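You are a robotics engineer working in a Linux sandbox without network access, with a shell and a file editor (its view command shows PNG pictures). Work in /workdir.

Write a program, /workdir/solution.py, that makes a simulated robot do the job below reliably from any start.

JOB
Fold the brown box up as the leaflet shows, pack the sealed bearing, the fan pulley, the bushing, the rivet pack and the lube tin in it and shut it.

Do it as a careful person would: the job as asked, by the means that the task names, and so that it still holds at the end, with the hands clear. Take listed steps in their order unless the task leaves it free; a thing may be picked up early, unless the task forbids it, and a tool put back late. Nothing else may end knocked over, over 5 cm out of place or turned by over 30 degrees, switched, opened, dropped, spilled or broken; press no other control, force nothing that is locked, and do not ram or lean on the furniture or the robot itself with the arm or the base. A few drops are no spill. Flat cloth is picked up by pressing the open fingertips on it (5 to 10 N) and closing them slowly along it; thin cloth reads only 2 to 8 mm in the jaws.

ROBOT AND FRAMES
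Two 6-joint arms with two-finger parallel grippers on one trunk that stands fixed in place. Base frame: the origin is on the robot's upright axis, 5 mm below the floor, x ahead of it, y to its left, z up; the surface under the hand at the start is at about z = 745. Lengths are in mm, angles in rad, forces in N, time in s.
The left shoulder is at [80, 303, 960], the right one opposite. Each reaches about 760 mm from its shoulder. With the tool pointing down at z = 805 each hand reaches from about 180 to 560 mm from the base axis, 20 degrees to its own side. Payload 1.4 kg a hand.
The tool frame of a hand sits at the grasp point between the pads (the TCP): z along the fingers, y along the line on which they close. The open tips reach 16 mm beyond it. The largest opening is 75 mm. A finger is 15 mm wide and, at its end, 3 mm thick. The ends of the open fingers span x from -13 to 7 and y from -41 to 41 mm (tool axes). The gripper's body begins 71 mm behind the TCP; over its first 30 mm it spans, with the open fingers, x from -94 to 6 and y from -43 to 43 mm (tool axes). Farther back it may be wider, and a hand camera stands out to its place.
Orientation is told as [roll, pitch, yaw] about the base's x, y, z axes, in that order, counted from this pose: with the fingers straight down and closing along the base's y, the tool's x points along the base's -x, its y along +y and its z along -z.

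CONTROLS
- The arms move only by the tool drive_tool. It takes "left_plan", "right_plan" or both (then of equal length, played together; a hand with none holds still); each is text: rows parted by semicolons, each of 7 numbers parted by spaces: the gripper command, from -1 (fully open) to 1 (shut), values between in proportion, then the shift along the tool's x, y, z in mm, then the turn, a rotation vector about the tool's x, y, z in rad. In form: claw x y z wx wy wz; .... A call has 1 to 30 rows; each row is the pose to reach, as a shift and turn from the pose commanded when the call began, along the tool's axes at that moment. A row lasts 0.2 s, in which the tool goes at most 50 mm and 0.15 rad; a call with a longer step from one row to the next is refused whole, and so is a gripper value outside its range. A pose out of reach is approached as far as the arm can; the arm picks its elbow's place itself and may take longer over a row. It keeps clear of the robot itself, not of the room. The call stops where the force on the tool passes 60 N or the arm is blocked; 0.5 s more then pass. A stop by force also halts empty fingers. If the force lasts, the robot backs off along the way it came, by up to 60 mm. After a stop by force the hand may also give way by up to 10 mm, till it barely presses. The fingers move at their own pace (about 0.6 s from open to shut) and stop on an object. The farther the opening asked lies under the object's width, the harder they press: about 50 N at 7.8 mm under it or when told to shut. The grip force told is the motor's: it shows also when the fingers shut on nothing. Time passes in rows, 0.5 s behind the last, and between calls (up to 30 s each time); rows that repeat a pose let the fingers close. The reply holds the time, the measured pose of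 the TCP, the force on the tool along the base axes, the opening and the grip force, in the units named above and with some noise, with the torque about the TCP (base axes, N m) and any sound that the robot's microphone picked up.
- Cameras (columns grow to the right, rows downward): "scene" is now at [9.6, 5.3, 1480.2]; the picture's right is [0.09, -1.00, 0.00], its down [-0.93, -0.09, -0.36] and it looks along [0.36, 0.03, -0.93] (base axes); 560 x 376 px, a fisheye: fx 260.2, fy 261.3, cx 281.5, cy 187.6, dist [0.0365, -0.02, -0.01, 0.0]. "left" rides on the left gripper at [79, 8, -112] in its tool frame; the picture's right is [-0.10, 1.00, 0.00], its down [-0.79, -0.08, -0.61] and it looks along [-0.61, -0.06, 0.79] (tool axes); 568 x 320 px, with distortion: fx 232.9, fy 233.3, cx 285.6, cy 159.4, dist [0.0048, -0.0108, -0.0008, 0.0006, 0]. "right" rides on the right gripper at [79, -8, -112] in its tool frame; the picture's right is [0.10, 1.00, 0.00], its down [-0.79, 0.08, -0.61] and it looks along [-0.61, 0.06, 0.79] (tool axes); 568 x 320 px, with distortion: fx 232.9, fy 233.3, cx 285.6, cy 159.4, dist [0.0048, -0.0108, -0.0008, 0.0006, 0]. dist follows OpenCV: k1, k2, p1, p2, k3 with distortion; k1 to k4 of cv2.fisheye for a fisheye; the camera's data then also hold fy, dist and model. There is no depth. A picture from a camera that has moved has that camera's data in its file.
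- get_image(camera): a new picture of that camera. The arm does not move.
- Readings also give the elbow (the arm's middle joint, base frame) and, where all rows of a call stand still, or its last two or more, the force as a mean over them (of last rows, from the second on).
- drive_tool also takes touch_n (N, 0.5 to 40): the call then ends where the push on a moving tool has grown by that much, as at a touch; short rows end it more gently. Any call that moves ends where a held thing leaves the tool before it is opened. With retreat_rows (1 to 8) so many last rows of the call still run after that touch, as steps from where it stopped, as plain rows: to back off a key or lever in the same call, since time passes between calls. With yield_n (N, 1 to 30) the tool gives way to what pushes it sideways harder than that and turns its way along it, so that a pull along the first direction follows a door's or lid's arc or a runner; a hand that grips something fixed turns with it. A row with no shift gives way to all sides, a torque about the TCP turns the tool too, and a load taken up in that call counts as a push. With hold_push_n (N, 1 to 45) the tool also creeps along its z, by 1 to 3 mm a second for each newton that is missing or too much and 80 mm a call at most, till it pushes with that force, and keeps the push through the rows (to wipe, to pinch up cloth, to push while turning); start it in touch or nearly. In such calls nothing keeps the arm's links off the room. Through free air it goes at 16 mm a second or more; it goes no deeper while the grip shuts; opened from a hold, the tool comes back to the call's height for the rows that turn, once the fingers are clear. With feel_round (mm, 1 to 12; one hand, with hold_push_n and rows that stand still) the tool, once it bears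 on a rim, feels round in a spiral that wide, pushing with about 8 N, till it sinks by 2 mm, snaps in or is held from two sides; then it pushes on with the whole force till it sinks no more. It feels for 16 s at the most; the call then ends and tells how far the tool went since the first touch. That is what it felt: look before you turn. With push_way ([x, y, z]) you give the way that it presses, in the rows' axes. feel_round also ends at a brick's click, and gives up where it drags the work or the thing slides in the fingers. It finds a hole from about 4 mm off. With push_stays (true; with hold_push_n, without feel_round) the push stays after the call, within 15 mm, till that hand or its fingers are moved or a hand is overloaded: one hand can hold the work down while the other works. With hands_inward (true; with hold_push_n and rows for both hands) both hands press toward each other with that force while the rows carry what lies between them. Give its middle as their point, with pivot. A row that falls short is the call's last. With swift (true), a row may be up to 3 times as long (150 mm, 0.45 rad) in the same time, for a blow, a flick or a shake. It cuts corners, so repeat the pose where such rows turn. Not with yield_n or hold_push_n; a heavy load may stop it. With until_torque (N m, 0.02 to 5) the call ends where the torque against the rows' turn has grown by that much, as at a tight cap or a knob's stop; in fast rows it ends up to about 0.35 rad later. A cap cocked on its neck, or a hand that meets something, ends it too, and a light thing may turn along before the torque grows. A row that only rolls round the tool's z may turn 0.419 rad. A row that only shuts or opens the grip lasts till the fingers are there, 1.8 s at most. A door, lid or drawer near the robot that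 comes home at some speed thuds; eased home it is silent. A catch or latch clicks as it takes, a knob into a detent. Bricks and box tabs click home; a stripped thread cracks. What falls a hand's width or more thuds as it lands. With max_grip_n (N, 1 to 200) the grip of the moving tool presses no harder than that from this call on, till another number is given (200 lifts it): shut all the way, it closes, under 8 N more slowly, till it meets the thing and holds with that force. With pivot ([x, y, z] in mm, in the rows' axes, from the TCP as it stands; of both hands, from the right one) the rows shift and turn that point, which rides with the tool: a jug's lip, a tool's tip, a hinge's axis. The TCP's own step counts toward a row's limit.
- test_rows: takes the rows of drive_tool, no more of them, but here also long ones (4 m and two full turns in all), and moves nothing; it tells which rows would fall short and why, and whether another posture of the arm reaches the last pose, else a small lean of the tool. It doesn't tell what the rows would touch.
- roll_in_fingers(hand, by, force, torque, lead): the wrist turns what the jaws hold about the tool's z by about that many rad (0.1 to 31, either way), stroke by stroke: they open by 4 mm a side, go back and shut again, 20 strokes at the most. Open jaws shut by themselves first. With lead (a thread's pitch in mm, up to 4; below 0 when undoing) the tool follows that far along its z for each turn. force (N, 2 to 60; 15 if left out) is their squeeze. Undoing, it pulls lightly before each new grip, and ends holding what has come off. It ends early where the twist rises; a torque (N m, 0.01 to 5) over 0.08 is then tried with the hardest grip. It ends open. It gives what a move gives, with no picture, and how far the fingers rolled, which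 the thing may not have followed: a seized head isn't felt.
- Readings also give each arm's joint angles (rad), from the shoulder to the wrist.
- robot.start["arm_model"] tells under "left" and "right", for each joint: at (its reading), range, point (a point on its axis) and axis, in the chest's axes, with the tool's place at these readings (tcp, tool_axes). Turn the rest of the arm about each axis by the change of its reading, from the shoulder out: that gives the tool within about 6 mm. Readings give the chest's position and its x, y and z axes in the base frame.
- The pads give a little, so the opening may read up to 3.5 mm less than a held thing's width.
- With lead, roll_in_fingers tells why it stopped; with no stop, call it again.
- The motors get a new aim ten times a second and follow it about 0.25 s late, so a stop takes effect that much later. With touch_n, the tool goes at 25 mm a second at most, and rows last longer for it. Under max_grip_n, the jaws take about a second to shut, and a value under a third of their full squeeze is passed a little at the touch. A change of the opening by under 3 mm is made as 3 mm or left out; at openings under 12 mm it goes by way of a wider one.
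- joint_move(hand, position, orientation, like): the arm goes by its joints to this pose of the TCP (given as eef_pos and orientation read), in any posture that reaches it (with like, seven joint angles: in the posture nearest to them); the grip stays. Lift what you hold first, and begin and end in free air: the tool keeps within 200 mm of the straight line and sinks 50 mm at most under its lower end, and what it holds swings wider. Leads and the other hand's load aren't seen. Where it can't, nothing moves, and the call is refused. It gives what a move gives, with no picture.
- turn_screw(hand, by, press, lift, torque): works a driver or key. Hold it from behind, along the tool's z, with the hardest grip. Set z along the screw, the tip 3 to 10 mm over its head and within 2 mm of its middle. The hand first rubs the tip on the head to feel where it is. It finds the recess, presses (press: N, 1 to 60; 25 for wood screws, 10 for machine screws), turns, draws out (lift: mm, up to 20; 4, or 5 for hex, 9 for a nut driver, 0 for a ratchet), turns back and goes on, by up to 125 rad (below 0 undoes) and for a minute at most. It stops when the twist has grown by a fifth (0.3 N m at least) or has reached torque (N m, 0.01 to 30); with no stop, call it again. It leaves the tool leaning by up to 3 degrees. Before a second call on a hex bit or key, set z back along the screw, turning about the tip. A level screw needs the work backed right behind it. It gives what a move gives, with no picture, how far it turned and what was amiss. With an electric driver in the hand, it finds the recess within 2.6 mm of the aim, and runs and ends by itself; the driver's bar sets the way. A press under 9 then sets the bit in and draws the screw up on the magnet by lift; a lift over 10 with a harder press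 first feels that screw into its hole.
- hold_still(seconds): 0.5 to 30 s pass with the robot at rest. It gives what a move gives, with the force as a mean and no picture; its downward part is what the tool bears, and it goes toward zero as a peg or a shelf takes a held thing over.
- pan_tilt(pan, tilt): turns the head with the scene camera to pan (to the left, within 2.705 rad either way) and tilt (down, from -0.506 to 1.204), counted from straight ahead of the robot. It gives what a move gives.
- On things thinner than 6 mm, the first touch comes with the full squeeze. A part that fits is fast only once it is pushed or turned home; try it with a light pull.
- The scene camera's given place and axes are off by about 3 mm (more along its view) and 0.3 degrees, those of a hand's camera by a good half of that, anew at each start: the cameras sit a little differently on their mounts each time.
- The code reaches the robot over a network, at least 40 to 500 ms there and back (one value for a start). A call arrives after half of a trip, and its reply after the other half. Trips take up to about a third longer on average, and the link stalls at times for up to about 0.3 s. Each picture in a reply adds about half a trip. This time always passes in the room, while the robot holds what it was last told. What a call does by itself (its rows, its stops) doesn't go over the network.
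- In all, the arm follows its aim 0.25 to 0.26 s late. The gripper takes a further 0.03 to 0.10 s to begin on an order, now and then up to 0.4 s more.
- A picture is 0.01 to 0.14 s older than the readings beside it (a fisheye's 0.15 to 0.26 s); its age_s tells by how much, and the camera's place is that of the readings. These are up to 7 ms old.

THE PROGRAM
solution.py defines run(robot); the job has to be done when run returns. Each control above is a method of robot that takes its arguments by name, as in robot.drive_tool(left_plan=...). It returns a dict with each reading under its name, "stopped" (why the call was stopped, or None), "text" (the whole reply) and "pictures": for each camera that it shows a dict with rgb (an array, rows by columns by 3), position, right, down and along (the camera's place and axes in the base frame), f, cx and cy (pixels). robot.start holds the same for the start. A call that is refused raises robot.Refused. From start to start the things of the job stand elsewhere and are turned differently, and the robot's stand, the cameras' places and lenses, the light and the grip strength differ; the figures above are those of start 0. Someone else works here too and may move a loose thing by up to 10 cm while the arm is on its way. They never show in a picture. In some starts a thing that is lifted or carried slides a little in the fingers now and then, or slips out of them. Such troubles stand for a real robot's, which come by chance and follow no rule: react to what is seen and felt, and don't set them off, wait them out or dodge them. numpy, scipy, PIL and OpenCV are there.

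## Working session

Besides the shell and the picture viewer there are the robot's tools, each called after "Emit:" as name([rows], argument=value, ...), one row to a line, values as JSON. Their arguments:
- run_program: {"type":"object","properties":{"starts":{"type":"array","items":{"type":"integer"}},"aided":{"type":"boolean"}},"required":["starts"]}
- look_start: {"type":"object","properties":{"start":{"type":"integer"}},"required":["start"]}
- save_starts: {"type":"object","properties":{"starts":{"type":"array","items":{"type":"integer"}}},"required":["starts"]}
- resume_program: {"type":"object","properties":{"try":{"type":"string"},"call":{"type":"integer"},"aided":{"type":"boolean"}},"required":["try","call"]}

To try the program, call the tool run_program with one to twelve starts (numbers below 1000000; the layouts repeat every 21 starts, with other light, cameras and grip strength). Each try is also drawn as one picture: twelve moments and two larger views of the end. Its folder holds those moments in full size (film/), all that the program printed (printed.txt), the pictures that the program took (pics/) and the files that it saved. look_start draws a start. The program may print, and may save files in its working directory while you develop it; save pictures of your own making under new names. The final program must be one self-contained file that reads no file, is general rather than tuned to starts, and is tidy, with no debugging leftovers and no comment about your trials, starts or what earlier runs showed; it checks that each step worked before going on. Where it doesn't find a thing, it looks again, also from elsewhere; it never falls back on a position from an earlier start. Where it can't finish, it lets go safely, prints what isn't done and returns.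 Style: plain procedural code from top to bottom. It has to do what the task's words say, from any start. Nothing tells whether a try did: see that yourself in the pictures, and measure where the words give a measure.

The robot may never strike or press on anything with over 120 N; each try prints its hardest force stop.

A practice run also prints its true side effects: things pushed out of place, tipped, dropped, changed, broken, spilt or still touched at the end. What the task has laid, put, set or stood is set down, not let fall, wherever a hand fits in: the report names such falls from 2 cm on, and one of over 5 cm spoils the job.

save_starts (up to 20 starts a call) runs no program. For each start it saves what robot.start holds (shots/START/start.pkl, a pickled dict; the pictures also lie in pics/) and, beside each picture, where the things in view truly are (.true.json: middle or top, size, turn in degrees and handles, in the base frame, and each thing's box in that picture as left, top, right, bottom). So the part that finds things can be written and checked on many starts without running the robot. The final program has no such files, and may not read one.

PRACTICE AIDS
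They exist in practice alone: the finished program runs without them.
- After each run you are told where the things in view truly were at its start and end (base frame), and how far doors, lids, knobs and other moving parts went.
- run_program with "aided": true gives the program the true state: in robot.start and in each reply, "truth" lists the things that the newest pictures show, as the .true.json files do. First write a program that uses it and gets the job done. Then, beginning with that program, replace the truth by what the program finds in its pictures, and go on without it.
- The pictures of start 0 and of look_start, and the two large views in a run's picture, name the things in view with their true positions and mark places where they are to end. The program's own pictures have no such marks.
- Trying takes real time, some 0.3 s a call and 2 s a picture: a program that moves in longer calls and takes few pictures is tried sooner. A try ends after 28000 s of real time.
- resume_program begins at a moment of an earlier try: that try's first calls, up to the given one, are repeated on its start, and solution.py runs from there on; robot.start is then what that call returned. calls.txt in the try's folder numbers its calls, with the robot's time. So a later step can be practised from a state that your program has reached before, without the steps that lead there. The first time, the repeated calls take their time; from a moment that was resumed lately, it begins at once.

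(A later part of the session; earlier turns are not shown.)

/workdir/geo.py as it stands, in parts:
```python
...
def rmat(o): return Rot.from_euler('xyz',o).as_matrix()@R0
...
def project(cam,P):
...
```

View /workdir/v/a.png

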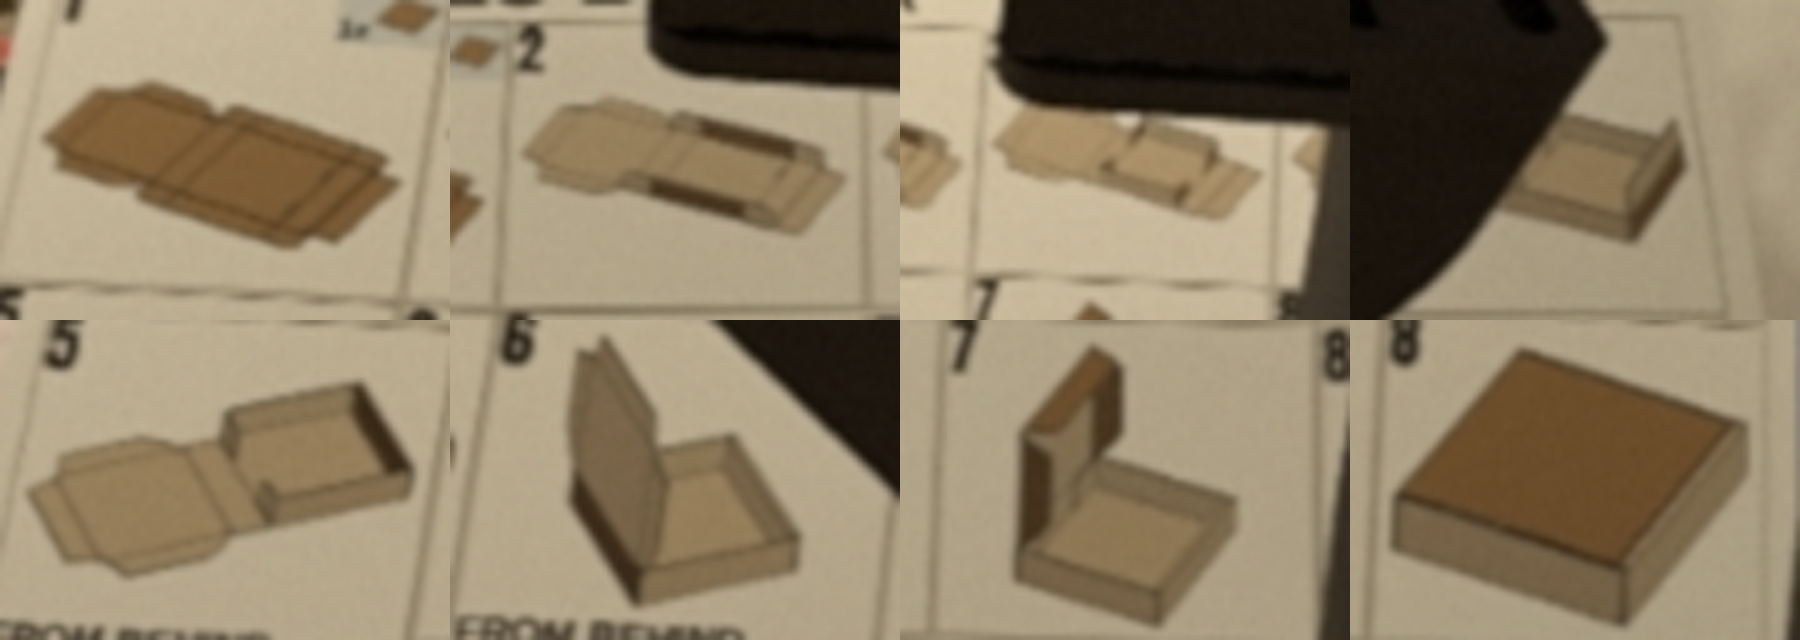

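View /workdir/v/b.png

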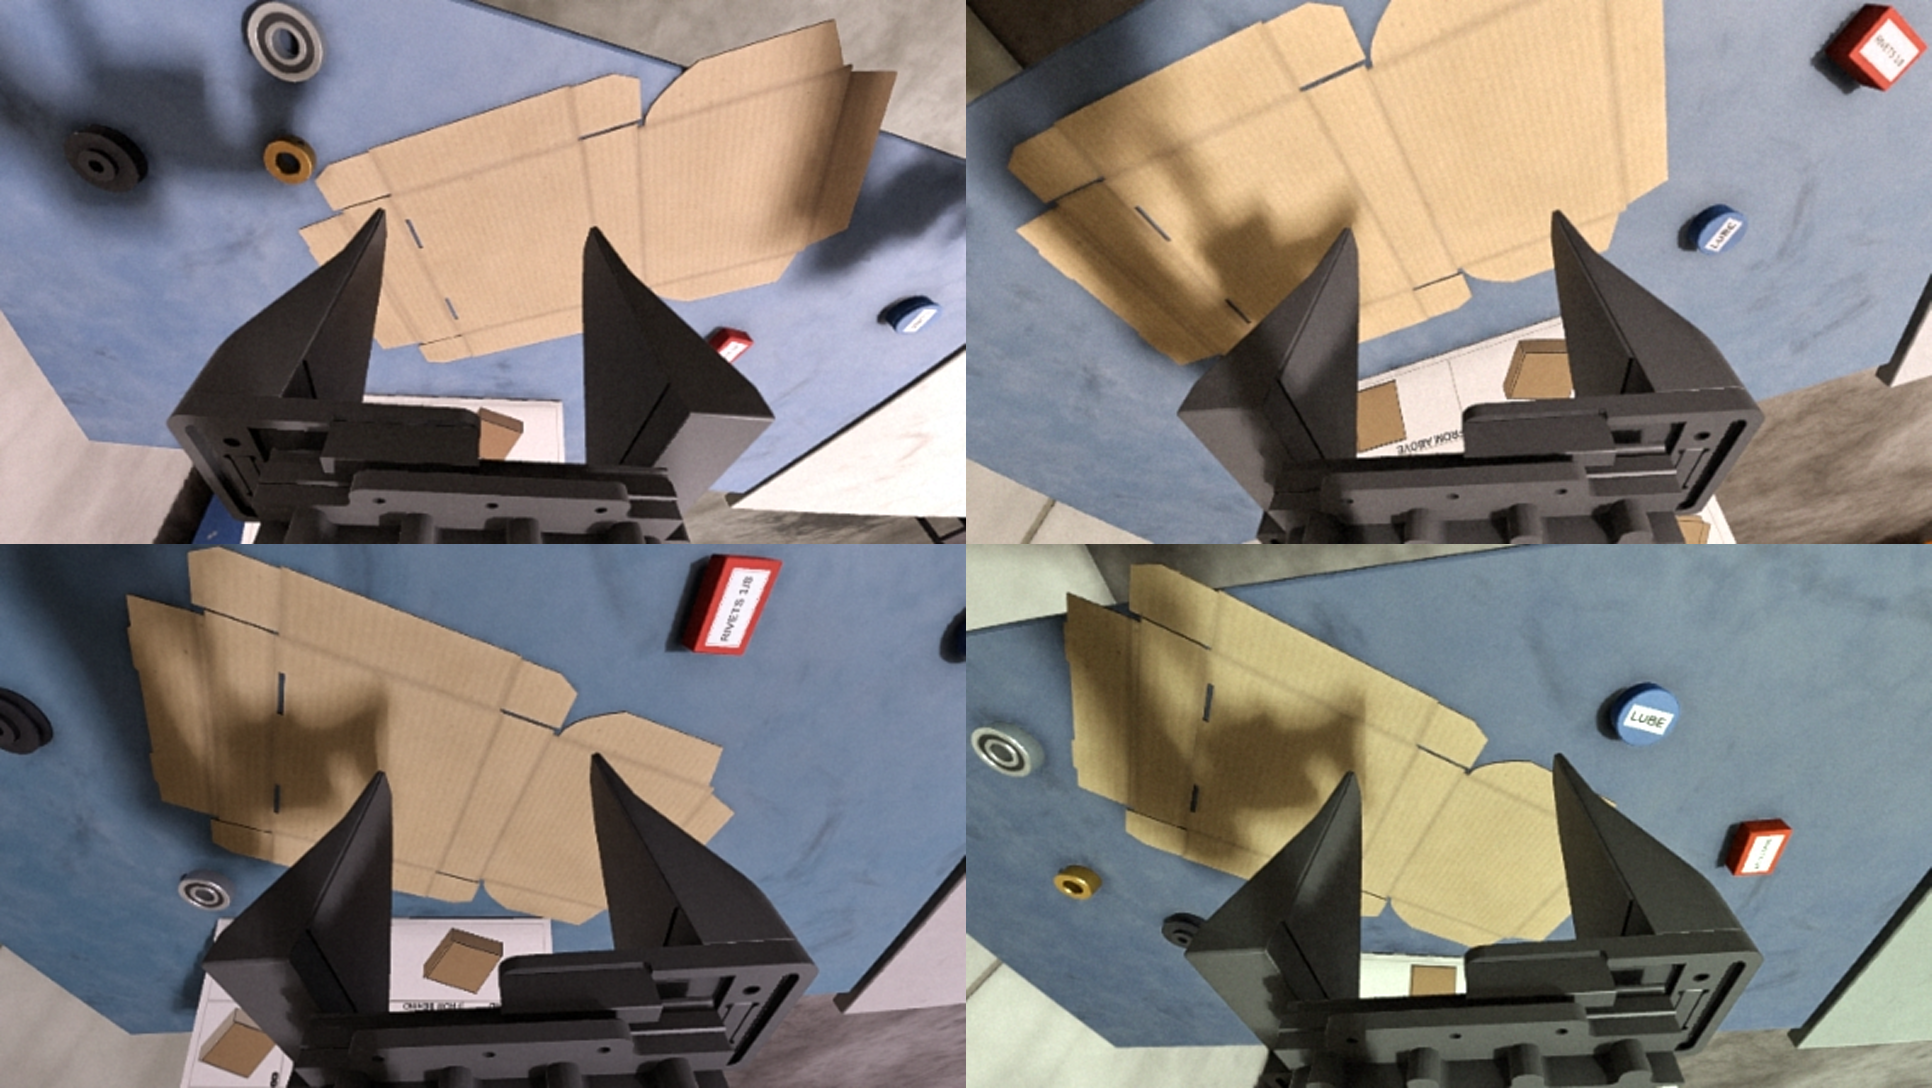

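```bash
cd /workdir
cat > kin.py <<'E'
import numpy as np
from scipy.spatial.transform import Rotation as Rot
from geo import *
J=[0,1,3,4,5,6]
def rot(v):
    return cv2.Rodrigues(np.asarray(v,float))[0]
def rotvec(R): return Rot.from_matrix(R).as_rotvec()
class Kin:
    def __init__(s,start,hand):
        m=start['arm_model'][hand]; c=np.array(start['chest position'])
        s.q0=np.array(m['at'])[J]; s.lim=np.array(m['range'])[J]
        s.pt=np.array(m['point'])[J]+c; s.ax=np.array(m['axis'])[J]; s.ax/=np.linalg.norm(s.ax,axis=1)[:,None]
        s.p0=np.array(m['tcp'])+c; s.R0=Rot.from_matrix(np.array(m['tool_axes']).T).as_matrix()
    def chain(s,q):
        R=np.eye(3); t=np.zeros(3); P=[];A=[]
        for i in range(6):
            P.append(R@s.pt[i]+t); A.append(R@s.ax[i])
            Ri=rot(s.ax[i]*(q[i]-s.q0[i]))
            t=t+R@(s.pt[i]-Ri@s.pt[i]); R=R@Ri
        return R@s.p0+t,R@s.R0,np.array(P),np.array(A)
    def fk(s,q): return s.chain(q)[:2]
    def jac(s,q):
        p,R,P,A=s.chain(q); return np.vstack([np.cross(A,p-P).T,A.T])
    def ik(s,p,R,q,n=40):
        q=np.array(q,float)
        for _ in range(n):
            p1,R1,P,A=s.chain(q)
            e=np.r_[p-p1,200*rotvec(R@R1.T)]
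            if np.abs(e).max()<0.01: break
            Jm=np.vstack([np.cross(A,p1-P).T,200*A.T])
            d=np.linalg.solve(Jm.T@Jm+25*np.eye(6),Jm.T@e)
            q=np.clip(q+d*min(1,0.4/np.abs(d).max()),s.lim[:,0],s.lim[:,1])
        return q,np.linalg.norm(e)
E
cat > rec.py <<'E'
import pickle,time
class Rec:
    def __init__(s,robot):
        s.r=robot; s.start=robot.start; s.Refused=robot.Refused; s.f=open('log.pkl','wb'); s.note={}; s.n=0
        pickle.dump(('start',{},robot.start,{}),s.f)
    def __getattr__(s,name):
        fn=getattr(s.r,name)
        def g(**k):
            t=time.time(); r=fn(**k); s.n+=1
            pickle.dump((name,k,r,dict(s.note,wall=time.time()-t,n=s.n)),s.f); s.f.flush(); s.note={}
            return r
        return g
def load(d):
    L=[]
    with open(d+'/log.pkl','rb') as f:
        while True:
            try: L.append(pickle.load(f))
            except EOFError: return L
E
python3 - <<'E'
import pickle
from kin import *
np.set_printoptions(suppress=True,precision=3,linewidth=200)
s0=pickle.load(open('shots/0/start.pkl','rb'))
for h in ('left','right'):
    k=Kin(s0,h)
    for i in (1,4,7,9,10,13):
        s=pickle.load(open(f'shots/{i}/start.pkl','rb'))
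        p,R=k.fk(np.array(s[h+'_joint angles'])[J])
        print(h,i,p-s[h+'_eef_pos'],rotvec(R@rmat(s[h+'_orientation']).T), s[h+'_eef_pos'],s[h+'_orientation'])
    p,R,P,A=k.chain(np.array([0,0,np.pi/2,0,np.pi/2,0])); print(p,R,P,A)
k=Kin(s0,'left')
for z in (760,810,900):
  for r in range(150,750,50):
    ok=[]
    for pitch in range(-100,70,5):
        q,e=k.ik(np.array([60+r,300,z]),rmat([0,np.radians(pitch),0]),k.q0,80)
        if e<0.1: ok.append(pitch)
    print(z,r,(min(ok),max(ok)) if ok else None)
E
pip list 2>/dev/null | head -40; which gcc g++
```

```text
left 1 [-0.131  0.095 -0.164] [-0.001  0.001 -0.   ] [266.7, 44.1, 945.3] [-0.023, 0.0, -0.018]
left 4 [-0.074 -0.274  0.498] [ 0.001 -0.002 -0.   ] [313.4, 351.0, 954.0] [-0.009, 0.028, 0.016]
left 7 [-0.22  -0.079  0.232] [-0.002 -0.001  0.002] [274.1, 27.9, 943.8] [-0.005, -0.023, -0.018]
left 9 [-0.3    0.211  0.069] [ 0.001  0.    -0.001] [293.8, 159.6, 1016.7] [-0.014, 0.001, -0.01]
left 10 [-0.111 -0.1   -0.011] [-0.001  0.    -0.001] [313.8, 345.7, 953.7] [-0.002, 0.033, 0.012]
left 13 [-0.292  0.1   -0.196] [-0.     0.     0.002] [325.4, 232.3, 955.3] [0.012, -0.021, -0.009]
[ 565.166  300.095 1239.909] [[ 0.  0.  1.]
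 [ 0.  1. -0.]
 [-1.  0.  0.]] [[  59.9    300.1    919.   ]
 [  79.926  300.039  959.9  ]
 [  79.886  300.04  1223.935]
 [ 324.924  300.055 1283.883]
 [ 398.927  300.079 1323.353]
 [ 434.178  300.037 1283.904]] [[ 0.  0. -1.]
 [ 0.  1.  0.]
 [ 0.  1. -0.]
 [ 0.  1. -0.]
 [-0. -0.  1.]
 [-1.  0. -0.]]
right 1 [ 0.166  0.053 -0.135] [ 0.001 -0.001  0.002] [335.0, -207.5, 942.7] [0.019, -0.005, 0.005]
right 4 [-0.191 -0.202 -0.031] [-0.002  0.001  0.   ] [196.3, -619.3, 953.2] [-0.017, -0.012, -0.014]
right 7 [-0.065  0.53  -0.306] [0.001 0.001 0.001] [321.1, -337.7, 1019.6] [-0.007, -0.007, 0.024]
right 9 [-0.028  0.412  0.286] [ 0.    -0.001 -0.   ] [288.7, -426.6, 1012.6] [0.005, 0.009, -0.012]
right 10 [-0.461 -0.083 -0.173] [ 0.     0.001 -0.001] [186.6, -628.6, 955.8] [-0.012, -0.013, -0.016]
right 13 [ 0.356 -0.042 -0.002] [-0.    -0.001 -0.001] [290.4, -407.7, 953.6] [0.009, 0.03, -0.01]
[ 565.219 -299.962 1239.975] [[ 0.  0.  1.]
 [ 0.  1. -0.]
 [-1.  0.  0.]] [[  59.9   -299.9    919.   ]
 [  79.916 -299.875  959.9  ]
 [  79.905 -299.912 1223.937]
 [ 324.902 -299.882 1283.932]
 [ 398.968 -299.954 1323.417]
 [ 434.215 -299.876 1283.997]] [[ 0.  0.  1.]
 [ 0.  1.  0.]
 [ 0.  1. -0.]
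 [ 0.  1. -0.]
 [-0. -0. -1.]
 [ 1. -0.  0.]]
760 150 (-20, 65)
760 200 (-30, 60)
760 250 (-45, 50)
760 300 (-55, 40)
760 350 (-60, 30)
760 400 (-65, 20)
760 450 (-70, 10)
760 500 (-75, -5)
760 550 (-85, -15)
760 600 (-90, -30)
760 650 (-100, -40)
760 700 (-100, -55)
810 150 (-30, 65)
810 200 (-40, 55)
810 250 (-45, 45)
810 300 (-60, 35)
810 350 (-70, 25)
810 400 (-70, 15)
810 450 (-75, 5)
810 500 (-80, -5)
810 550 (-85, -20)
810 600 (-95, -30)
810 650 (-100, -40)
810 700 (-100, -55)
900 150 (-50, 50)
900 200 (-60, 40)
900 250 (-65, 30)
900 300 (-70, 20)
900 350 (-80, 15)
900 400 (-85, 5)
900 450 (-85, 0)
900 500 (-90, -10)
900 550 (-95, -25)
900 600 (-100, -35)
900 650 (-100, -45)
900 700 (-100, -60)which: no gcc in (/usr/local/sbin:/usr/local/bin:/usr/sbin:/usr/bin:/sbin:/bin)
which: no g++ in (/usr/local/sbin:/usr/local/bin:/usr/sbin:/usr/bin:/sbin:/bin)
```

```bash
cd /workdir; cat > solution.py <<'E'
import sys
sys.path.insert(0,'/workdir')
def run(robot):
    import rec, exp
    exp.run(rec.Rec(robot))
E
cat > exp.py <<'E'
import numpy as np,time
from kin import *
class Arm:
    def __init__(s,rb,h):
        s.rb=rb;s.h=h;s.k=Kin(rb.start,h);s.g=-1
    def jm(s,p,o):
        r=s.rb.joint_move(hand=s.h,position=list(p),orientation=list(o)); s.p=np.array(p,float); s.R=rmat(o)
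        s.q=s.k.ik(s.p,s.R,np.array(r[s.h+'_joint angles'])[J])[0]; return r
    def goq(s,q,n=None,hold=0):
        p1,R1=s.k.fk(q)
        if n is None: n=int(max(np.linalg.norm(p1-s.p)/25,np.abs(q-s.q).max()/0.06,np.linalg.norm(rotvec(R1@s.R.T))/0.1))+1
        if n+hold>30:
            s.goq((s.q+q)/2); return s.goq(q)
        rows=[]
        for i in list(range(1,n+1))+[n]*hold:
            p,R=s.k.fk(s.q+(q-s.q)*i/n)
            rows.append(' '.join('%.5f'%v for v in [s.g,*(s.R.T@(p-s.p)),*rotvec(s.R.T@R)]))
        s.rb.note={'h':s.h,'q':q.copy(),'qprev':s.q.copy()}
        r=s.rb.drive_tool(**{s.h+'_plan':';'.join(rows)})
        s.p,s.R,s.q=p,R,q.copy()
        if r['stopped']: print(r['text'])
        return r
def run(rb):
    rng=np.random.default_rng(0)
    A={h:Arm(rb,h) for h in ('left','right')}
    A['left'].jm([200,600,980],[0,0,1.0]); A['right'].jm([200,-600,980],[0,0,-1.0])
    rb.pan_tilt(pan=0,tilt=1.05); rb.get_image(camera='scene')
    for h,sg in (('left',1),('right',-1)):
        a=A[h]; home=a.q.copy()
        a.goq(a.k.ik(np.array([330,sg*100,930.]),rmat([0,0,-sg*0.6]),a.q)[0])
        for j in range(6):
            for d in (1,1,1,1,-1,-1,-1,-1,-1,-1,-1,-1,1,1,1,1):
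                q=a.q.copy(); q[j]+=d*(0.012 if j<3 else 0.025); a.goq(q)
            if h=='right': break
        n=0
        while n<36:
            p=np.array([rng.uniform(250,480),rng.uniform(-170,170),rng.uniform(810,900)])
            R=rot([0,0,rng.uniform(-1.5,1.5)-sg*0.7])@R0
            R=rot([rng.uniform(-.6,.6),rng.uniform(-.6,.6),0])@R
            q,e=a.k.ik(p,R,a.q)
            if e>0.1 or (np.abs(q-a.k.lim.T)<0.1).any(): continue
            n+=1
            a.goq(q); rb.hold_still(seconds=0.5); rb.get_image(camera=h)
        a.goq(a.k.ik(np.array([330,sg*100,960.]),rmat([0,0,-sg*0.6]),a.q)[0])
        a.goq(home)
E
```

```text
(no output)
```

Emit:
run_program(starts=[18], aided=true)

```text
start 18: the program ran to its end; ended at 593 s after 347 calls; force stops 0; side effects: none; picture: runs/006_start18/film.png
truly, at the start (base frame, mm): brown box middle [380.0, -100.0, 742.0], turned 5.0 degrees; sealed bearing middle [631.0, -260.0, 748.0], turned 115.0 degrees; brown box inside top [380.0, -98.0, 743.0], turned 5.0 degrees; fan pulley middle [410.0, -363.0, 751.0], turned 34.0 degrees; bushing middle [295.0, -346.0, 749.0], turned -121.0 degrees; rivet pack middle [462.0, 314.0, 750.0], turned -128.0 degrees; lube tin middle [443.0, 445.0, 750.0], turned -180.0 degrees; brown box wall top middle [393.0, -243.0, 742.0], turned to -0.0 degrees (shut 90.0, open 0.0); brown box inner wall middle [395.0, -270.0, 742.0], turned to 0.0 degrees (shut 90.0, open 0.0); brown box lid middle [361.0, 125.0, 742.0], turned to 0.0 degrees (shut 90.0, open 0.0); brown box front wall middle [390.0, -216.0, 742.0], turned to -0.0 degrees (shut 90.0, open 0.0); brown box back wall middle [371.0, 15.0, 742.0], turned to -0.0 degrees (shut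 90.0, open 0.0); brown box left lid wing middle [246.0, 119.0, 742.0], turned to 0.0 degrees (shut 90.0, open 0.0); brown box left front ear middle [265.0, -228.0, 742.0], turned to -0.0 degrees (shut 90.0, open 0.0); brown box left back ear middle [246.0, 4.0, 742.0], turned to 0.0 degrees (shut 90.0, open 0.0); brown box lid flap middle [352.0, 231.0, 742.0], turned to 0.0 degrees (shut 90.0, open 0.0)
truly, at the end (base frame, mm): brown box middle [380.0, -100.0, 742.0], turned 5.0 degrees; sealed bearing middle [631.0, -260.0, 748.0], turned 115.0 degrees; brown box inside top [380.0, -98.0, 743.0], turned 5.0 degrees; fan pulley middle [410.0, -363.0, 751.0], turned 34.0 degrees; bushing middle [295.0, -346.0, 749.0], turned -121.0 degrees; rivet pack middle [462.0, 314.0, 750.0], turned -128.0 degrees; lube tin middle [443.0, 445.0, 750.0], turned -180.0 degrees; brown box left front ear middle [265.0, -228.0, 742.0], turned to -0.0 degrees (shut 90.0, open 0.0); brown box inner wall middle [395.0, -270.0, 742.0], turned to 0.0 degrees (shut 90.0, open 0.0)
truly, parts that move: brown box wall top turns from 90 (shut) to 0 (open) degrees: -0 at the start, -0 to -0 on the way, -0 at the end; brown box inner wall turns from 90 (shut) to 0 (open) degrees: 0 at the start, 0 to 0 on the way, 0 at the end; brown box lid turns from 90 (shut) to 0 (open) degrees: 0 at the start, 0 to 0 on the way, 0 at the end; brown box front wall turns from 90 (shut) to 0 (open) degrees: -0 at the start, -0 to -0 on the way, -0 at the end; brown box back wall turns from 90 (shut) to 0 (open) degrees: -0 at the start, -0 to -0 on the way, -0 at the end; brown box left lid wing turns from 90 (shut) to 0 (open) degrees: 0 at the start, 0 to 0 on the way, 0 at the end; brown box left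 front ear turns from 90 (shut) to 0 (open) degrees: -0 at the start, -0 to -0 on the way, -0 at the end; brown box left back ear turns from 90 (shut) to 0 (open) degrees: 0 at the start, 0 to 0 on the way, 0 at the end
```

```bash
cd /workdir; ls -la runs/006_start18/log.pkl; python3 - <<'E'
from kin import *
import rec,collections
np.set_printoptions(suppress=True,precision=1,linewidth=200)
L=rec.load('runs/006_start18')
W=collections.defaultdict(list)
for n,k,r,note in L[1:]: W[n].append(note['wall'])
print({n:(len(v),np.mean(v)) for n,v in W.items()})
c=0
for i,(n,k,r,note) in enumerate(L):
    if n=='drive_tool' and note['h']=='left':
        h=note['h']; q=np.array(r[h+'_joint angles'])[J]
        c+=1
        if c<50 or 65<c<82: print(i,(note['q']-note['qprev'])*1000,(q-note['q'])*1000,np.array(r[h+'_contact_force']),r['time'])
E
```

```text
-rw-r--r-- 1 agent agent 43301360 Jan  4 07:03 runs/006_start18/log.pkl
{'joint_move': (2, np.float64(1.0784826278686523)), 'pan_tilt': (1, np.float64(0.647418737411499)), 'get_image': (73, np.float64(0.5117107907386675)), 'drive_tool': (199, np.float64(1.3322637548398732)), 'hold_still': (72, np.float64(0.6644095182418823))}
5 [1751.7   26.7  160.6 -187.3   -0.   151.7] [ -5.1 -15.6 -11.4  22.3  -3.9 -12.2] [ 0.5 -0.6  1.5] 12.3
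6 [12.  0.  0.  0.  0.  0.] [ -8.1 -15.6  -6.4  17.3  -3.9  -7.2] [0.5 0.  0.5] 13.2
7 [12.  0.  0.  0.  0.  0.] [ -6.1 -15.6  -6.4  18.3  -3.9  -7.2] [1.1 0.5 1.9] 14.1
8 [12.  0.  0.  0.  0.  0.] [ -8.1 -15.6  -6.4  18.3  -3.9  -7.2] [0.  0.5 0.8] 15.0
9 [12.  0.  0.  0.  0.  0.] [ -7.1 -15.6  -6.4  17.3  -3.9  -7.2] [0.1 0.3 0.6] 15.9
10 [-12.   0.   0.   0.   0.   0.] [ -1.1 -15.6  -6.4  17.3  -3.9  -7.2] [0.2 0.2 0.7] 16.7
11 [-12.   0.   0.   0.   0.   0.] [  7.9 -15.6  -6.4  17.3  -3.9  -7.2] [-0.6 -0.3  1.2] 17.6
12 [-12.   0.   0.   0.   0.   0.] [  5.9 -15.6  -6.4  17.3  -3.9  -7.2] [-0.2  0.2  0.3] 18.5
13 [-12.   0.   0.   0.   0.   0.] [  7.9 -15.6  -5.4  17.3  -3.9  -7.2] [-0.1  0.6  0.7] 19.5
14 [-12.   0.   0.   0.   0.   0.] [  8.9 -15.6  -5.4  17.3  -3.9  -9.2] [-0.5  0.6  1. ] 20.4
15 [-12.   0.   0.   0.   0.   0.] [ 10.9 -15.6  -5.4  17.3  -3.9  -9.2] [-1.1  0.8  0.2] 21.3
16 [-12.   0.   0.   0.   0.   0.] [ 11.9 -17.6  -5.4  17.3  -3.9  -9.2] [-0.7  0.9  0.9] 22.1
17 [-12.   0.   0.   0.   0.   0.] [  9.9 -17.6  -5.4  17.3  -3.9  -9.2] [-1.6  0.7  0.3] 23.0
18 [12.  0.  0.  0.  0.  0.] [  2.9 -17.6  -5.4  17.3  -3.9  -7.2] [0.1 0.8 0.5] 23.9
19 [12.  0.  0.  0.  0.  0.] [ -7.1 -17.6  -5.4  17.3  -3.9  -5.2] [-0.5  0.4  0.3] 24.8
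20 [12.  0.  0.  0.  0.  0.] [ -5.1 -15.6  -5.4  17.3  -3.9  -5.2] [0.3 0.3 1.2] 25.8
21 [12.  0.  0.  0.  0.  0.] [ -3.1 -15.6  -6.4  17.3  -3.9  -3.2] [-0.1  0.4  1.7] 26.7
22 [ 0. 12.  0.  0.  0.  0.] [ -3.1 -27.6  -5.4  17.3  -3.9  -5.2] [0.4 1.1 0.9] 27.6
23 [ 0. 12.  0.  0.  0.  0.] [ -3.1 -23.6  -5.4  17.3  -3.9  -5.2] [-1.   0.9  0.2] 28.4
24 [ 0. 12.  0.  0.  0.  0.] [ -3.1 -23.6  -3.4  17.3  -3.9  -5.2] [-0.1  0.4  0.4] 29.3
25 [ 0. 12.  0.  0.  0.  0.] [ -3.1 -28.6  -3.4  17.3  -3.9  -5.2] [0.  0.6 1.1] 30.2
26 [  0. -12.   0.   0.   0.   0.] [ -3.1 -14.6  -3.4  17.3  -3.9  -5.2] [-1.1  1.4  0.1] 31.2
27 [  0. -12.   0.   0.   0.   0.] [-3.1 -4.6 -5.4 17.3 -3.9 -5.2] [-1.5  0.8  0.2] 32.1
28 [  0. -12.   0.   0.   0.   0.] [-3.1  7.4 -5.4 17.3 -3.9 -5.2] [0.6 0.1 1.4] 33.0
29 [  0. -12.   0.   0.   0.   0.] [-3.1 17.4 -5.4 17.3 -3.9 -5.2] [ 2.6 -1.4  0.5] 33.9
30 [  0. -12.   0.   0.   0.   0.] [-3.1 29.4 -6.4 18.3 -3.9 -5.2] [ 3.2 -2.1 -0.7] 34.7
31 [  0. -12.   0.   0.   0.   0.] [-3.1 31.4 -6.4 18.3 -3.9 -5.2] [ 1.9 -1.8  0.3] 35.6
32 [  0. -12.   0.   0.   0.   0.] [-3.1 32.4 -6.4 18.3 -3.9 -5.2] [ 2.5 -2.1 -0.1] 36.5
33 [  0. -12.   0.   0.   0.   0.] [-3.1 34.4 -8.4 18.3 -3.9 -5.2] [ 2.2 -0.7  0.4] 37.4
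34 [ 0. 12.  0.  0.  0.  0.] [-3.1 22.4 -6.4 18.3 -3.9 -5.2] [ 1.9 -1.8  0.8] 38.3
35 [ 0. 12.  0.  0.  0.  0.] [-3.1 10.4 -6.4 17.3 -3.9 -5.2] [ 1.  -1.  -0.3] 39.2
36 [ 0. 12.  0.  0.  0.  0.] [-3.1 -1.6 -6.4 15.3 -3.9 -5.2] [ 0.1 -0.3  0.3] 40.1
37 [ 0. 12.  0.  0.  0.  0.] [ -3.1 -13.6  -1.4  11.3  -4.9  -5.2] [ 1.7 -0.7  1.6] 41.0
38 [ 0.  0. 12.  0.  0.  0.] [ -3.1 -12.6 -13.4  11.3  -4.9  -5.2] [ 1.1 -0.4  1.2] 41.9
39 [ 0.  0. 12.  0.  0.  0.] [ -3.1 -12.6 -15.4  11.3  -3.9  -5.2] [ 0.5 -1.1  0.4] 42.8
40 [ 0.  0. 12.  0.  0.  0.] [ -3.1 -12.6  -9.4  11.3  -3.9  -5.2] [ 1.3 -0.8  1.1] 43.7
41 [ 0.  0. 12.  0.  0.  0.] [ -3.1 -12.6 -14.4  13.3  -4.9  -5.2] [-0.3  0.   0.2] 44.6
42 [  0.   0. -12.   0.   0.   0.] [ -3.1 -12.6  -2.4  13.3  -3.9  -5.2] [-0.8  0.9  0.7] 45.5
43 [  0.   0. -12.   0.   0.   0.] [ -3.1 -12.6   9.6  13.3  -3.9  -5.2] [-0.8  1.2  0.2] 46.4
44 [  0.   0. -12.   0.   0.   0.] [ -3.1 -12.6  21.6  13.3  -3.9  -5.2] [-2.   1.7 -0.9] 47.3
45 [  0.   0. -12.   0.   0.   0.] [ -5.1 -12.6  26.6  13.3  -3.9  -5.2] [-2.   1.5 -1. ] 48.2
46 [  0.   0. -12.   0.   0.   0.] [ -3.1 -13.6  29.6  11.3  -3.9  -5.2] [-1.7  1.1 -1.4] 49.3
47 [  0.   0. -12.   0.   0.   0.] [ -3.1 -12.6  24.6  11.3  -3.9  -5.2] [-2.4  1.4 -0.8] 50.3
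48 [  0.   0. -12.   0.   0.   0.] [ -3.1 -13.6  27.6  11.3  -3.9  -5.2] [-1.6  1.5 -0.7] 51.2
49 [  0.   0. -12.   0.   0.   0.] [ -3.1 -13.6  34.6  11.3  -3.9  -5.2] [-1.5  1.9 -1.5] 52.1
50 [ 0.  0. 12.  0.  0.  0.] [ -3.1 -13.6  22.6  11.3  -3.9  -5.2] [-1.3  1.8  0.2] 53.0
51 [ 0.  0. 12.  0.  0.  0.] [ -3.1 -13.6  10.6  11.3  -3.9  -5.2] [-0.1  0.9 -0.9] 53.8
52 [ 0.  0. 12.  0.  0.  0.] [ -3.1 -13.6   0.6  11.3  -3.9  -5.2] [ 0.9 -0.4  1.5] 54.7
53 [ 0.  0. 12.  0.  0.  0.] [ -3.1 -13.6   0.6  11.3  -3.9  -5.2] [0.8 0.9 1.4] 55.6
70 [ 0.  0.  0.  0. 25.  0.] [ -3.1 -12.6   0.6 -22.7 -24.9  -5.2] [ 0.3 -0.7  0.8] 71.0
71 [ 0.  0.  0.  0. 25.  0.] [ -3.1 -12.6   0.6 -22.7 -21.9  -5.2] [ 0.4 -0.1  0. ] 71.9
72 [ 0.  0.  0.  0. 25.  0.] [ -3.1 -13.6   1.6 -22.7 -25.9  -5.2] [ 1.3 -1.3 -0.1] 72.8
73 [ 0.  0.  0.  0. 25.  0.] [ -3.1 -12.6   1.6 -21.7 -24.9  -5.2] [ 0.6  0.1 -0.1] 73.6
74 [  0.   0.   0.   0. -25.   0.] [ -3.1 -12.6   1.6 -21.7   2.1  -5.2] [-1.1  0.2 -0.3] 74.5
75 [  0.   0.   0.   0. -25.   0.] [ -3.1 -12.6   1.6 -19.7  21.1  -5.2] [0.3 0.6 0.5] 75.4
76 [  0.   0.   0.   0. -25.   0.] [ -3.1 -13.6   1.6 -19.7  22.1  -5.2] [ 0.2 -0.6  0.9] 76.4
77 [  0.   0.   0.   0. -25.   0.] [ -3.1 -12.6   1.6 -17.7  22.1  -5.2] [-0.3  0.4 -0.6] 77.3
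78 [  0.   0.   0.   0. -25.   0.] [ -3.1 -13.6   1.6 -19.7  25.1  -5.2] [-0.4 -0.2  1.1] 78.2
79 [  0.   0.   0.   0. -25.   0.] [ -3.1 -13.6   1.6 -17.7  25.1  -5.2] [0.1 0.8 0.4] 79.0
80 [  0.   0.   0.   0. -25.   0.] [ -3.1 -13.6   1.6 -17.7  26.1  -5.2] [ 1.7 -0.1  0.4] 79.9
81 [  0.   0.   0.   0. -25.   0.] [ -3.1 -13.6   1.6 -17.7  25.1  -5.2] [-0.1  0.3  0.4] 80.8
82 [ 0.  0.  0.  0. 25.  0.] [ -5.1 -13.6   3.6 -17.7  -1.9  -5.2] [-1.   1.  -0.3] 81.7
83 [ 0.  0.  0.  0. 25.  0.] [ -3.1 -13.6   1.6 -17.7 -23.9  -5.2] [ 0.2 -0.3  0.9] 82.6
84 [ 0.  0.  0.  0. 25.  0.] [ -3.1 -13.6   1.6 -17.7 -25.9  -5.2] [0.  1.4 0.5] 83.5
85 [ 0.  0.  0.  0. 25.  0.] [ -3.1 -13.6   1.6 -17.7 -24.9  -5.2] [0.4 0.5 0. ] 84.4
```

```bash
cd /workdir; cat > flat0.py <<'E'
from kin import *
import rec,pickle
from scipy.ndimage import map_coordinates
np.set_printoptions(suppress=True,precision=1,linewidth=200)
half=[(97,-193),(97,-146.4),(103,-146),(140,-146),(149.5,-128),(149.5,124),(140,142.5),(104,142.5),(100,145),(112,152),(125,168),(134.5,190),(134.5,292),(97,304),(96,312.6),(90,312.6),(80,352)]
OUT=np.array(half+[(-x,y) for x,y in half[::-1]],float)
def samples(poly,step=5):
    P=[];N=[]
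    for a,b in zip(poly,np.roll(poly,-1,0)):
        l=np.linalg.norm(b-a)
        if l<12: continue
        t=(b-a)/l
        for s in np.arange(4,l-3.9,step): P.append(a+t*s); N.append([t[1],-t[0]])
    return np.c_[P,np.zeros(len(P))],np.c_[N,np.zeros(len(P))]
def warm(rgb):
    f=cv2.GaussianBlur(rgb.astype(np.float32),(0,0),0.7)+4
    return (f[...,0]-f[...,2])/(f[...,0]+f[...,2])
def moved(cam,d):
    R=rot(d[3:]); c=dict(cam); c['position']=cam['position']+d[:3]
    for k in('right','down','along'): c[k]=R@cam[k]
    return c
def fit(cam,c,Rb,mask,OUT=OUT):
    P0,N=samples(OUT); N=N@Rb.T; W=warm(cam['rgb']); V=cv2.GaussianBlur(cam['rgb'][...,0].astype(np.float32),(0,0),0.5)
    for rng in (30,30,20,20,12,8,5,4,3,3,3):
        P=P0@Rb.T+c
        P[:,2]+=np.where(((cam['position']-P)*N).sum(1)>0,-1.5,1.5)
        uv=project(cam,P); T=np.cross([0,0,1],N); t=project(cam,P+T)-uv; n=np.c_[t[:,1],-t[:,0]]; n/=np.linalg.norm(n,axis=1)[:,None]
        n*=np.sign(((project(cam,P+N)-uv)*n).sum(1))[:,None]
        dd=P-cam['position']; front=dd@cam['along']>0.55*np.linalg.norm(dd,axis=1)
        s=np.arange(-rng-3,rng+3.01,0.5); S=uv[:,None]+s[None,:,None]*n[:,None]
        g=lambda I,cv=0:map_coordinates(I,[S[...,1],S[...,0]],order=1,cval=cv)
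        w=g(W); m=g(mask.astype(np.float32),1)>0; v=g(V)
        sc=w[:,:-8]-w[:,8:]; bad=m[:,:-8]|m[:,8:]|(w[:,:-8]<0.12)|(v[:,:-8]<v[:,8:])
        sc[bad]=0
        ok=sc.max(1)>0.15
        if rng<=4: sc=(v[:,2:-6]-v[:,6:-2])*(sc>0.1)
        i=sc.argmax(1); ok&=front&(i>0)&(i<sc.shape[1]-1)
        i=np.clip(i,1,sc.shape[1]-2); r=np.arange(len(i)); a,b,cc=sc[r,i-1],sc[r,i],sc[r,i+1]
        e=s[i+4]+0.25*(a-cc)/np.minimum(a-2*b+cc,-1e-6)
        Jm=np.stack([((project(moved(cam,d),P)-uv)*n).sum(1) for d in np.diag([1,1,1,.002,.002,.002])],1)[ok]; e=e[ok]
        d=np.zeros(6)
        for _ in range(5):
            res=e-Jm@d; wt=1/(1+(res/(rng/6))**2)
            H=(Jm.T*wt)@Jm+np.diag([1,1,1,0.01,.01,.01])*(rng**2/20 if rng>4 else 0.01)
            d=np.linalg.solve(H,(Jm.T*wt)@e)
        cam=moved(cam,d*[1,1,1,.002,.002,.002])
    return cam,ok.sum(),np.median(np.abs(res)) if ok.sum() else 9,H
if __name__=='__main__':
    L=rec.load('runs/006_start18'); c=np.array([380,-100,742.]); Rb=rot([0,0,np.radians(5)])
    out=[];acc=0;cnt=0
    X,Y=np.meshgrid(np.arange(-165,165,1/3),np.arange(-210,370,1/3),indexing='ij'); G=np.stack([X,Y,0*X+1.5],-1)@Rb.T+c
    for h in('left','right'):
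        V=[(i,r) for i,(n,k,r,_) in enumerate(L) if n=='get_image' and k['camera']==h]
        st=np.array([r['pictures'][h]['rgb'] for i,r in V]); mask=np.percentile(st.max(-1),70,axis=0)<95
        mask=cv2.dilate(mask.astype(np.uint8),np.ones((7,7),np.uint8)); cv2.imwrite(f'v/mask_{h}.png',mask*255)
        for i,r in V:
            cam0=r['pictures'][h]; cam,n,e,H=fit(cam0,c,Rb,mask)
            A0=np.array([cam0[k] for k in('right','down','along')]).T; A=np.array([cam[k] for k in('right','down','along')]).T
            D=A@np.linalg.inv(A0); p=np.array(r[h+'_eef_pos']); pt=cam['position']+D@(p-cam0['position'])
            print(h,i,n,round(e,2),'tcp err',pt-p,'rot',np.degrees(rotvec(D)),'sd',np.sqrt(np.diag(np.linalg.inv(H)))[:3])
            out.append((h,i,n,e,pt,D@rmat(r[h+'_orientation']),H))
            if n>80 and e<0.5:
                uv=project(cam,G).astype(np.float32); d=G-cam['position']; dist=np.linalg.norm(d,axis=-1)
                w=(cv2.remap(mask,uv[...,0],uv[...,1],0,borderValue=1)==0)*(d@cam['along']>0.55*dist)*(200/dist)**6
                acc=acc+cv2.remap(cam['rgb'],uv[...,0],uv[...,1],cv2.INTER_CUBIC,borderMode=cv2.BORDER_REPLICATE)*w[...,None]; cnt=cnt+w
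    cv2.imwrite('v/a.png',(acc/(cnt[...,None]+1e-9))[...,::-1]); pickle.dump(out,open('v/fit006.pkl','wb'))
E
time python3 flat0.py
```

```text
Traceback (most recent call last):
  File "/workdir/flat0.py", line 59, in <module>
    D=A@np.linalg.inv(A0); p=np.array(r[h+'_eef_pos']); pt=cam['position']+D@(p-cam0['position'])
                                      ~^^^^^^^^^^^^^^
KeyError: 'left_eef_pos'

real	0m0.915s
user	0m0.926s
sys	0m0.172s
```

View /workdir/v/a.png

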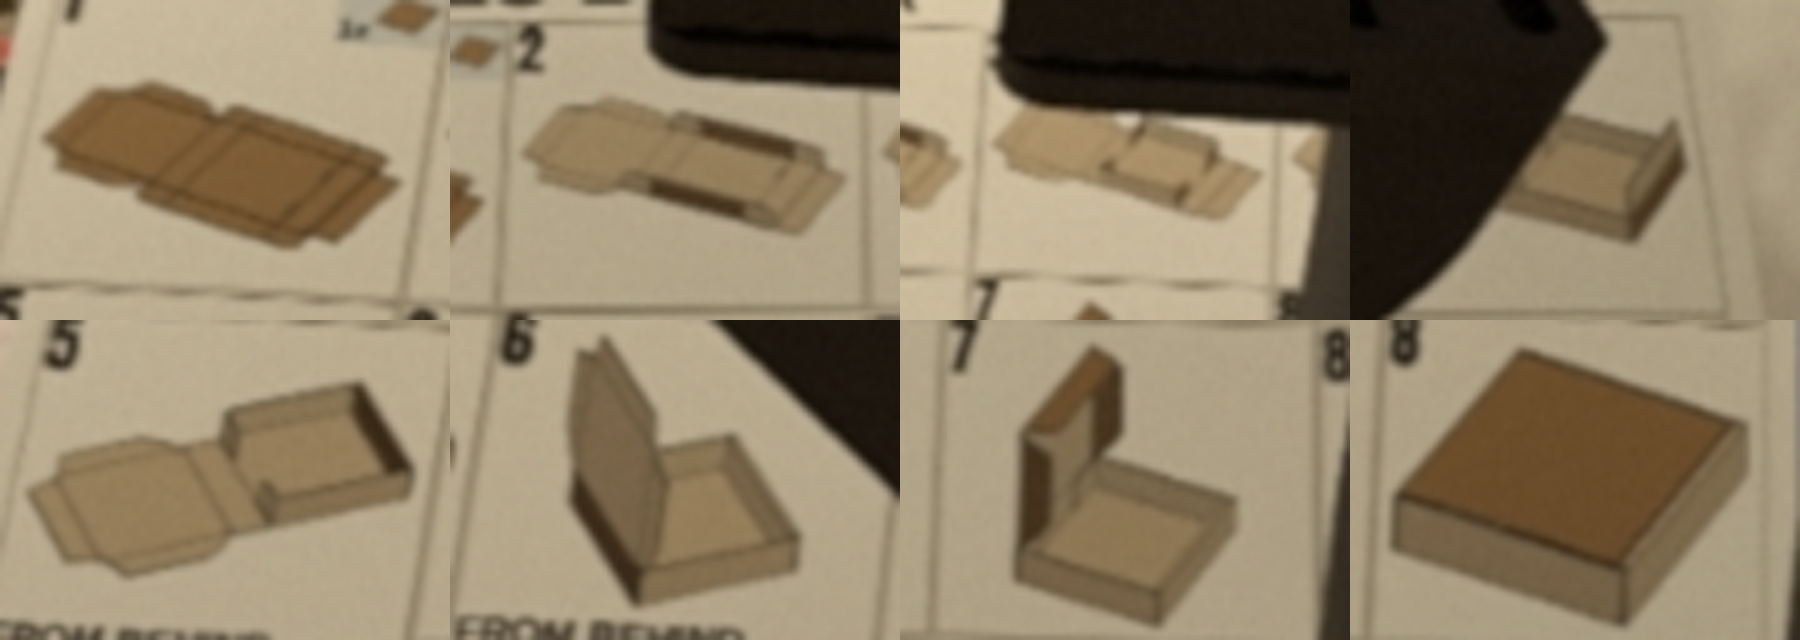

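```bash
cd /workdir; sed -i "s/p=np.array(r\[h+'_eef_pos'\])/r=L[i-1][2]; p=np.array(r[h+'_eef_pos'])/" flat0.py; time python3 flat0.py | awk 'NR%2==0'
```

```text
left 107 101 0.25 tcp err [ 0.6  6.  -3. ] rot [ 3.5 -0.2 -0. ] sd [2.  1.7 1.4]
left 113 90 0.32 tcp err [ 3.3 13.3 -1.9] rot [ 1.3  1.2 -1.7] sd [1.6 5.1 0.7]
left 119 121 0.15 tcp err [ 3.1  4.4 -9.5] rot [ 4.3 -0.3 -0. ] sd [1.8 3.6 1.6]
left 125 54 0.37 tcp err [-1.6  5.4 -0.4] rot [-0.6  0.2 -1.2] sd [3.8 4.7 5.7]
left 132 130 0.19 tcp err [4.  4.  2.3] rot [ 2.   3.5 -0.3] sd [1.8 1.6 3.4]
left 138 154 0.54 tcp err [-3.1  4.7  2.7] rot [ 2.4  0.2 -1.4] sd [3.5 1.1 0.8]
left 144 54 0.15 tcp err [5.1 0.2 2.9] rot [ 1.   1.5 -1.4] sd [4.8 1.7 3.8]
left 150 134 0.19 tcp err [ 1.8 -0.3 -0.9] rot [ 0.3  1.6 -1.5] sd [1.1 0.2 0.4]
left 157 185 0.19 tcp err [-0.9  1.1 -2.4] rot [ 1.2  1.6 -1.1] sd [1.  0.4 0.6]
left 163 110 0.31 tcp err [ 3.9  6.6 -8.5] rot [ 3.1  0.8 -0.2] sd [1.5 2.1 1. ]
left 169 192 0.42 tcp err [ 6.   5.9 -0.1] rot [ 1.1  0.6 -1.7] sd [0.6 1.2 0.4]
left 175 85 0.18 tcp err [-1.3  0.6 -1.3] rot [ 1.3  3.1 -0.8] sd [2.4 2.6 3.7]
left 181 75 0.28 tcp err [ 2.5  9.2 -2.6] rot [ 0.6  2.3 -1.1] sd [2.4 3.8 1.2]
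left 187 201 0.26 tcp err [-5.4  4.  -4.7] rot [ 1.8  1.2 -0.7] sd [1.1 0.5 0.6]
left 193 122 0.28 tcp err [-2.6  3.4 -2.4] rot [ 3.1  0.9 -0.5] sd [1.8 1.2 1. ]
left 199 158 0.28 tcp err [ 1.2  6.8 -4.1] rot [ 1.6  2.2 -1.1] sd [1.4 0.5 0.6]
left 206 158 0.34 tcp err [10.3  9.4 -6.4] rot [ 3.   2.2 -0.6] sd [1.1 0.6 0.9]
left 213 142 0.2 tcp err [ 3.1  4.1 -7.1] rot [ 1.9  1.6 -0.8] sd [0.8 1.4 1.8]
right 239 85 0.27 tcp err [ 3.  -6.6 -8.8] rot [-3.7 -2.1  2.1] sd [2.4 1.1 1.5]
right 245 114 0.2 tcp err [ 11.   -8.3 -13.7] rot [-3.4 -1.5  3.1] sd [2.2 0.6 1.2]
right 251 97 0.24 tcp err [ 19.2  -7.2 -12.5] rot [-3.   1.3  5.4] sd [4.4 2.9 2.9]
right 258 121 0.23 tcp err [  6.7   2.7 -11.8] rot [-4.1 -0.3  3.3] sd [1.2 0.6 1. ]
right 265 127 0.3 tcp err [10.6 -7.8 -7.5] rot [-3.4  0.3  5. ] sd [1.7 0.8 0.8]
right 271 80 0.25 tcp err [  7.9  -8.  -11.3] rot [-4.2 -2.5  2. ] sd [1.7 0.7 0.7]
right 277 125 0.27 tcp err [ 12.8 -15.6   4.2] rot [-4.6  1.4  3.4] sd [3.7 4.  3.1]
right 283 87 0.28 tcp err [ 13.2   2.7 -14.1] rot [-3.8  0.7  4.2] sd [4.  1.6 3.4]
right 289 139 0.19 tcp err [  2.4  -7.  -10.2] rot [-4.6 -0.2  2.8] sd [1.6 2.1 0.9]
right 296 163 0.18 tcp err [-1.7 -3.1 -9.9] rot [-5.4  0.1  1.3] sd [0.4 1.6 1.4]
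right 302 119 0.3 tcp err [13.4 -9.2  1.3] rot [-5.6 -1.4  3.5] sd [1.6 0.7 1.8]
right 308 118 0.17 tcp err [-1.8 -6.8 -8.4] rot [-4.5 -0.7  3.1] sd [5.8 2.4 3.4]
right 314 207 0.2 tcp err [  3.  -12.2  -5. ] rot [-4.5 -1.2  4. ] sd [0.3 0.4 0.4]
right 320 125 0.26 tcp err [ 1.8  0.3 -7.6] rot [-2.6 -0.3  4.1] sd [1.3 1.4 1.4]
right 326 95 0.29 tcp err [ 13.7   0.7 -16. ] rot [-4.2  0.7  4.4] sd [3.5 1.3 2.8]
right 332 64 0.26 tcp err [-1.9  4.1  2.8] rot [-4.9 -1.3  3.8] sd [6.1 7.2 5.1]
right 338 78 0.2 tcp err [-4.3  3.7 -4.8] rot [-4.1  2.   3.1] sd [2.7 6.8 2. ]
right 345 160 0.34 tcp err [ 6.4 -4.1 -4.9] rot [-4.2 -0.6  3.6] sd [1.2 1.1 0.9]/workdir/flat0.py:63: RuntimeWarning: overflow encountered in cast
  uv=project(cam,G).astype(np.float32); d=G-cam['position']; dist=np.linalg.norm(d,axis=-1)
[ WARN:0@14.220] global loadsave.cpp:1063 imwrite_ Unsupported depth image for selected encoder is fallbacked to CV_8U.

real	0m14.696s
user	0m13.967s
sys	0m2.240s
```

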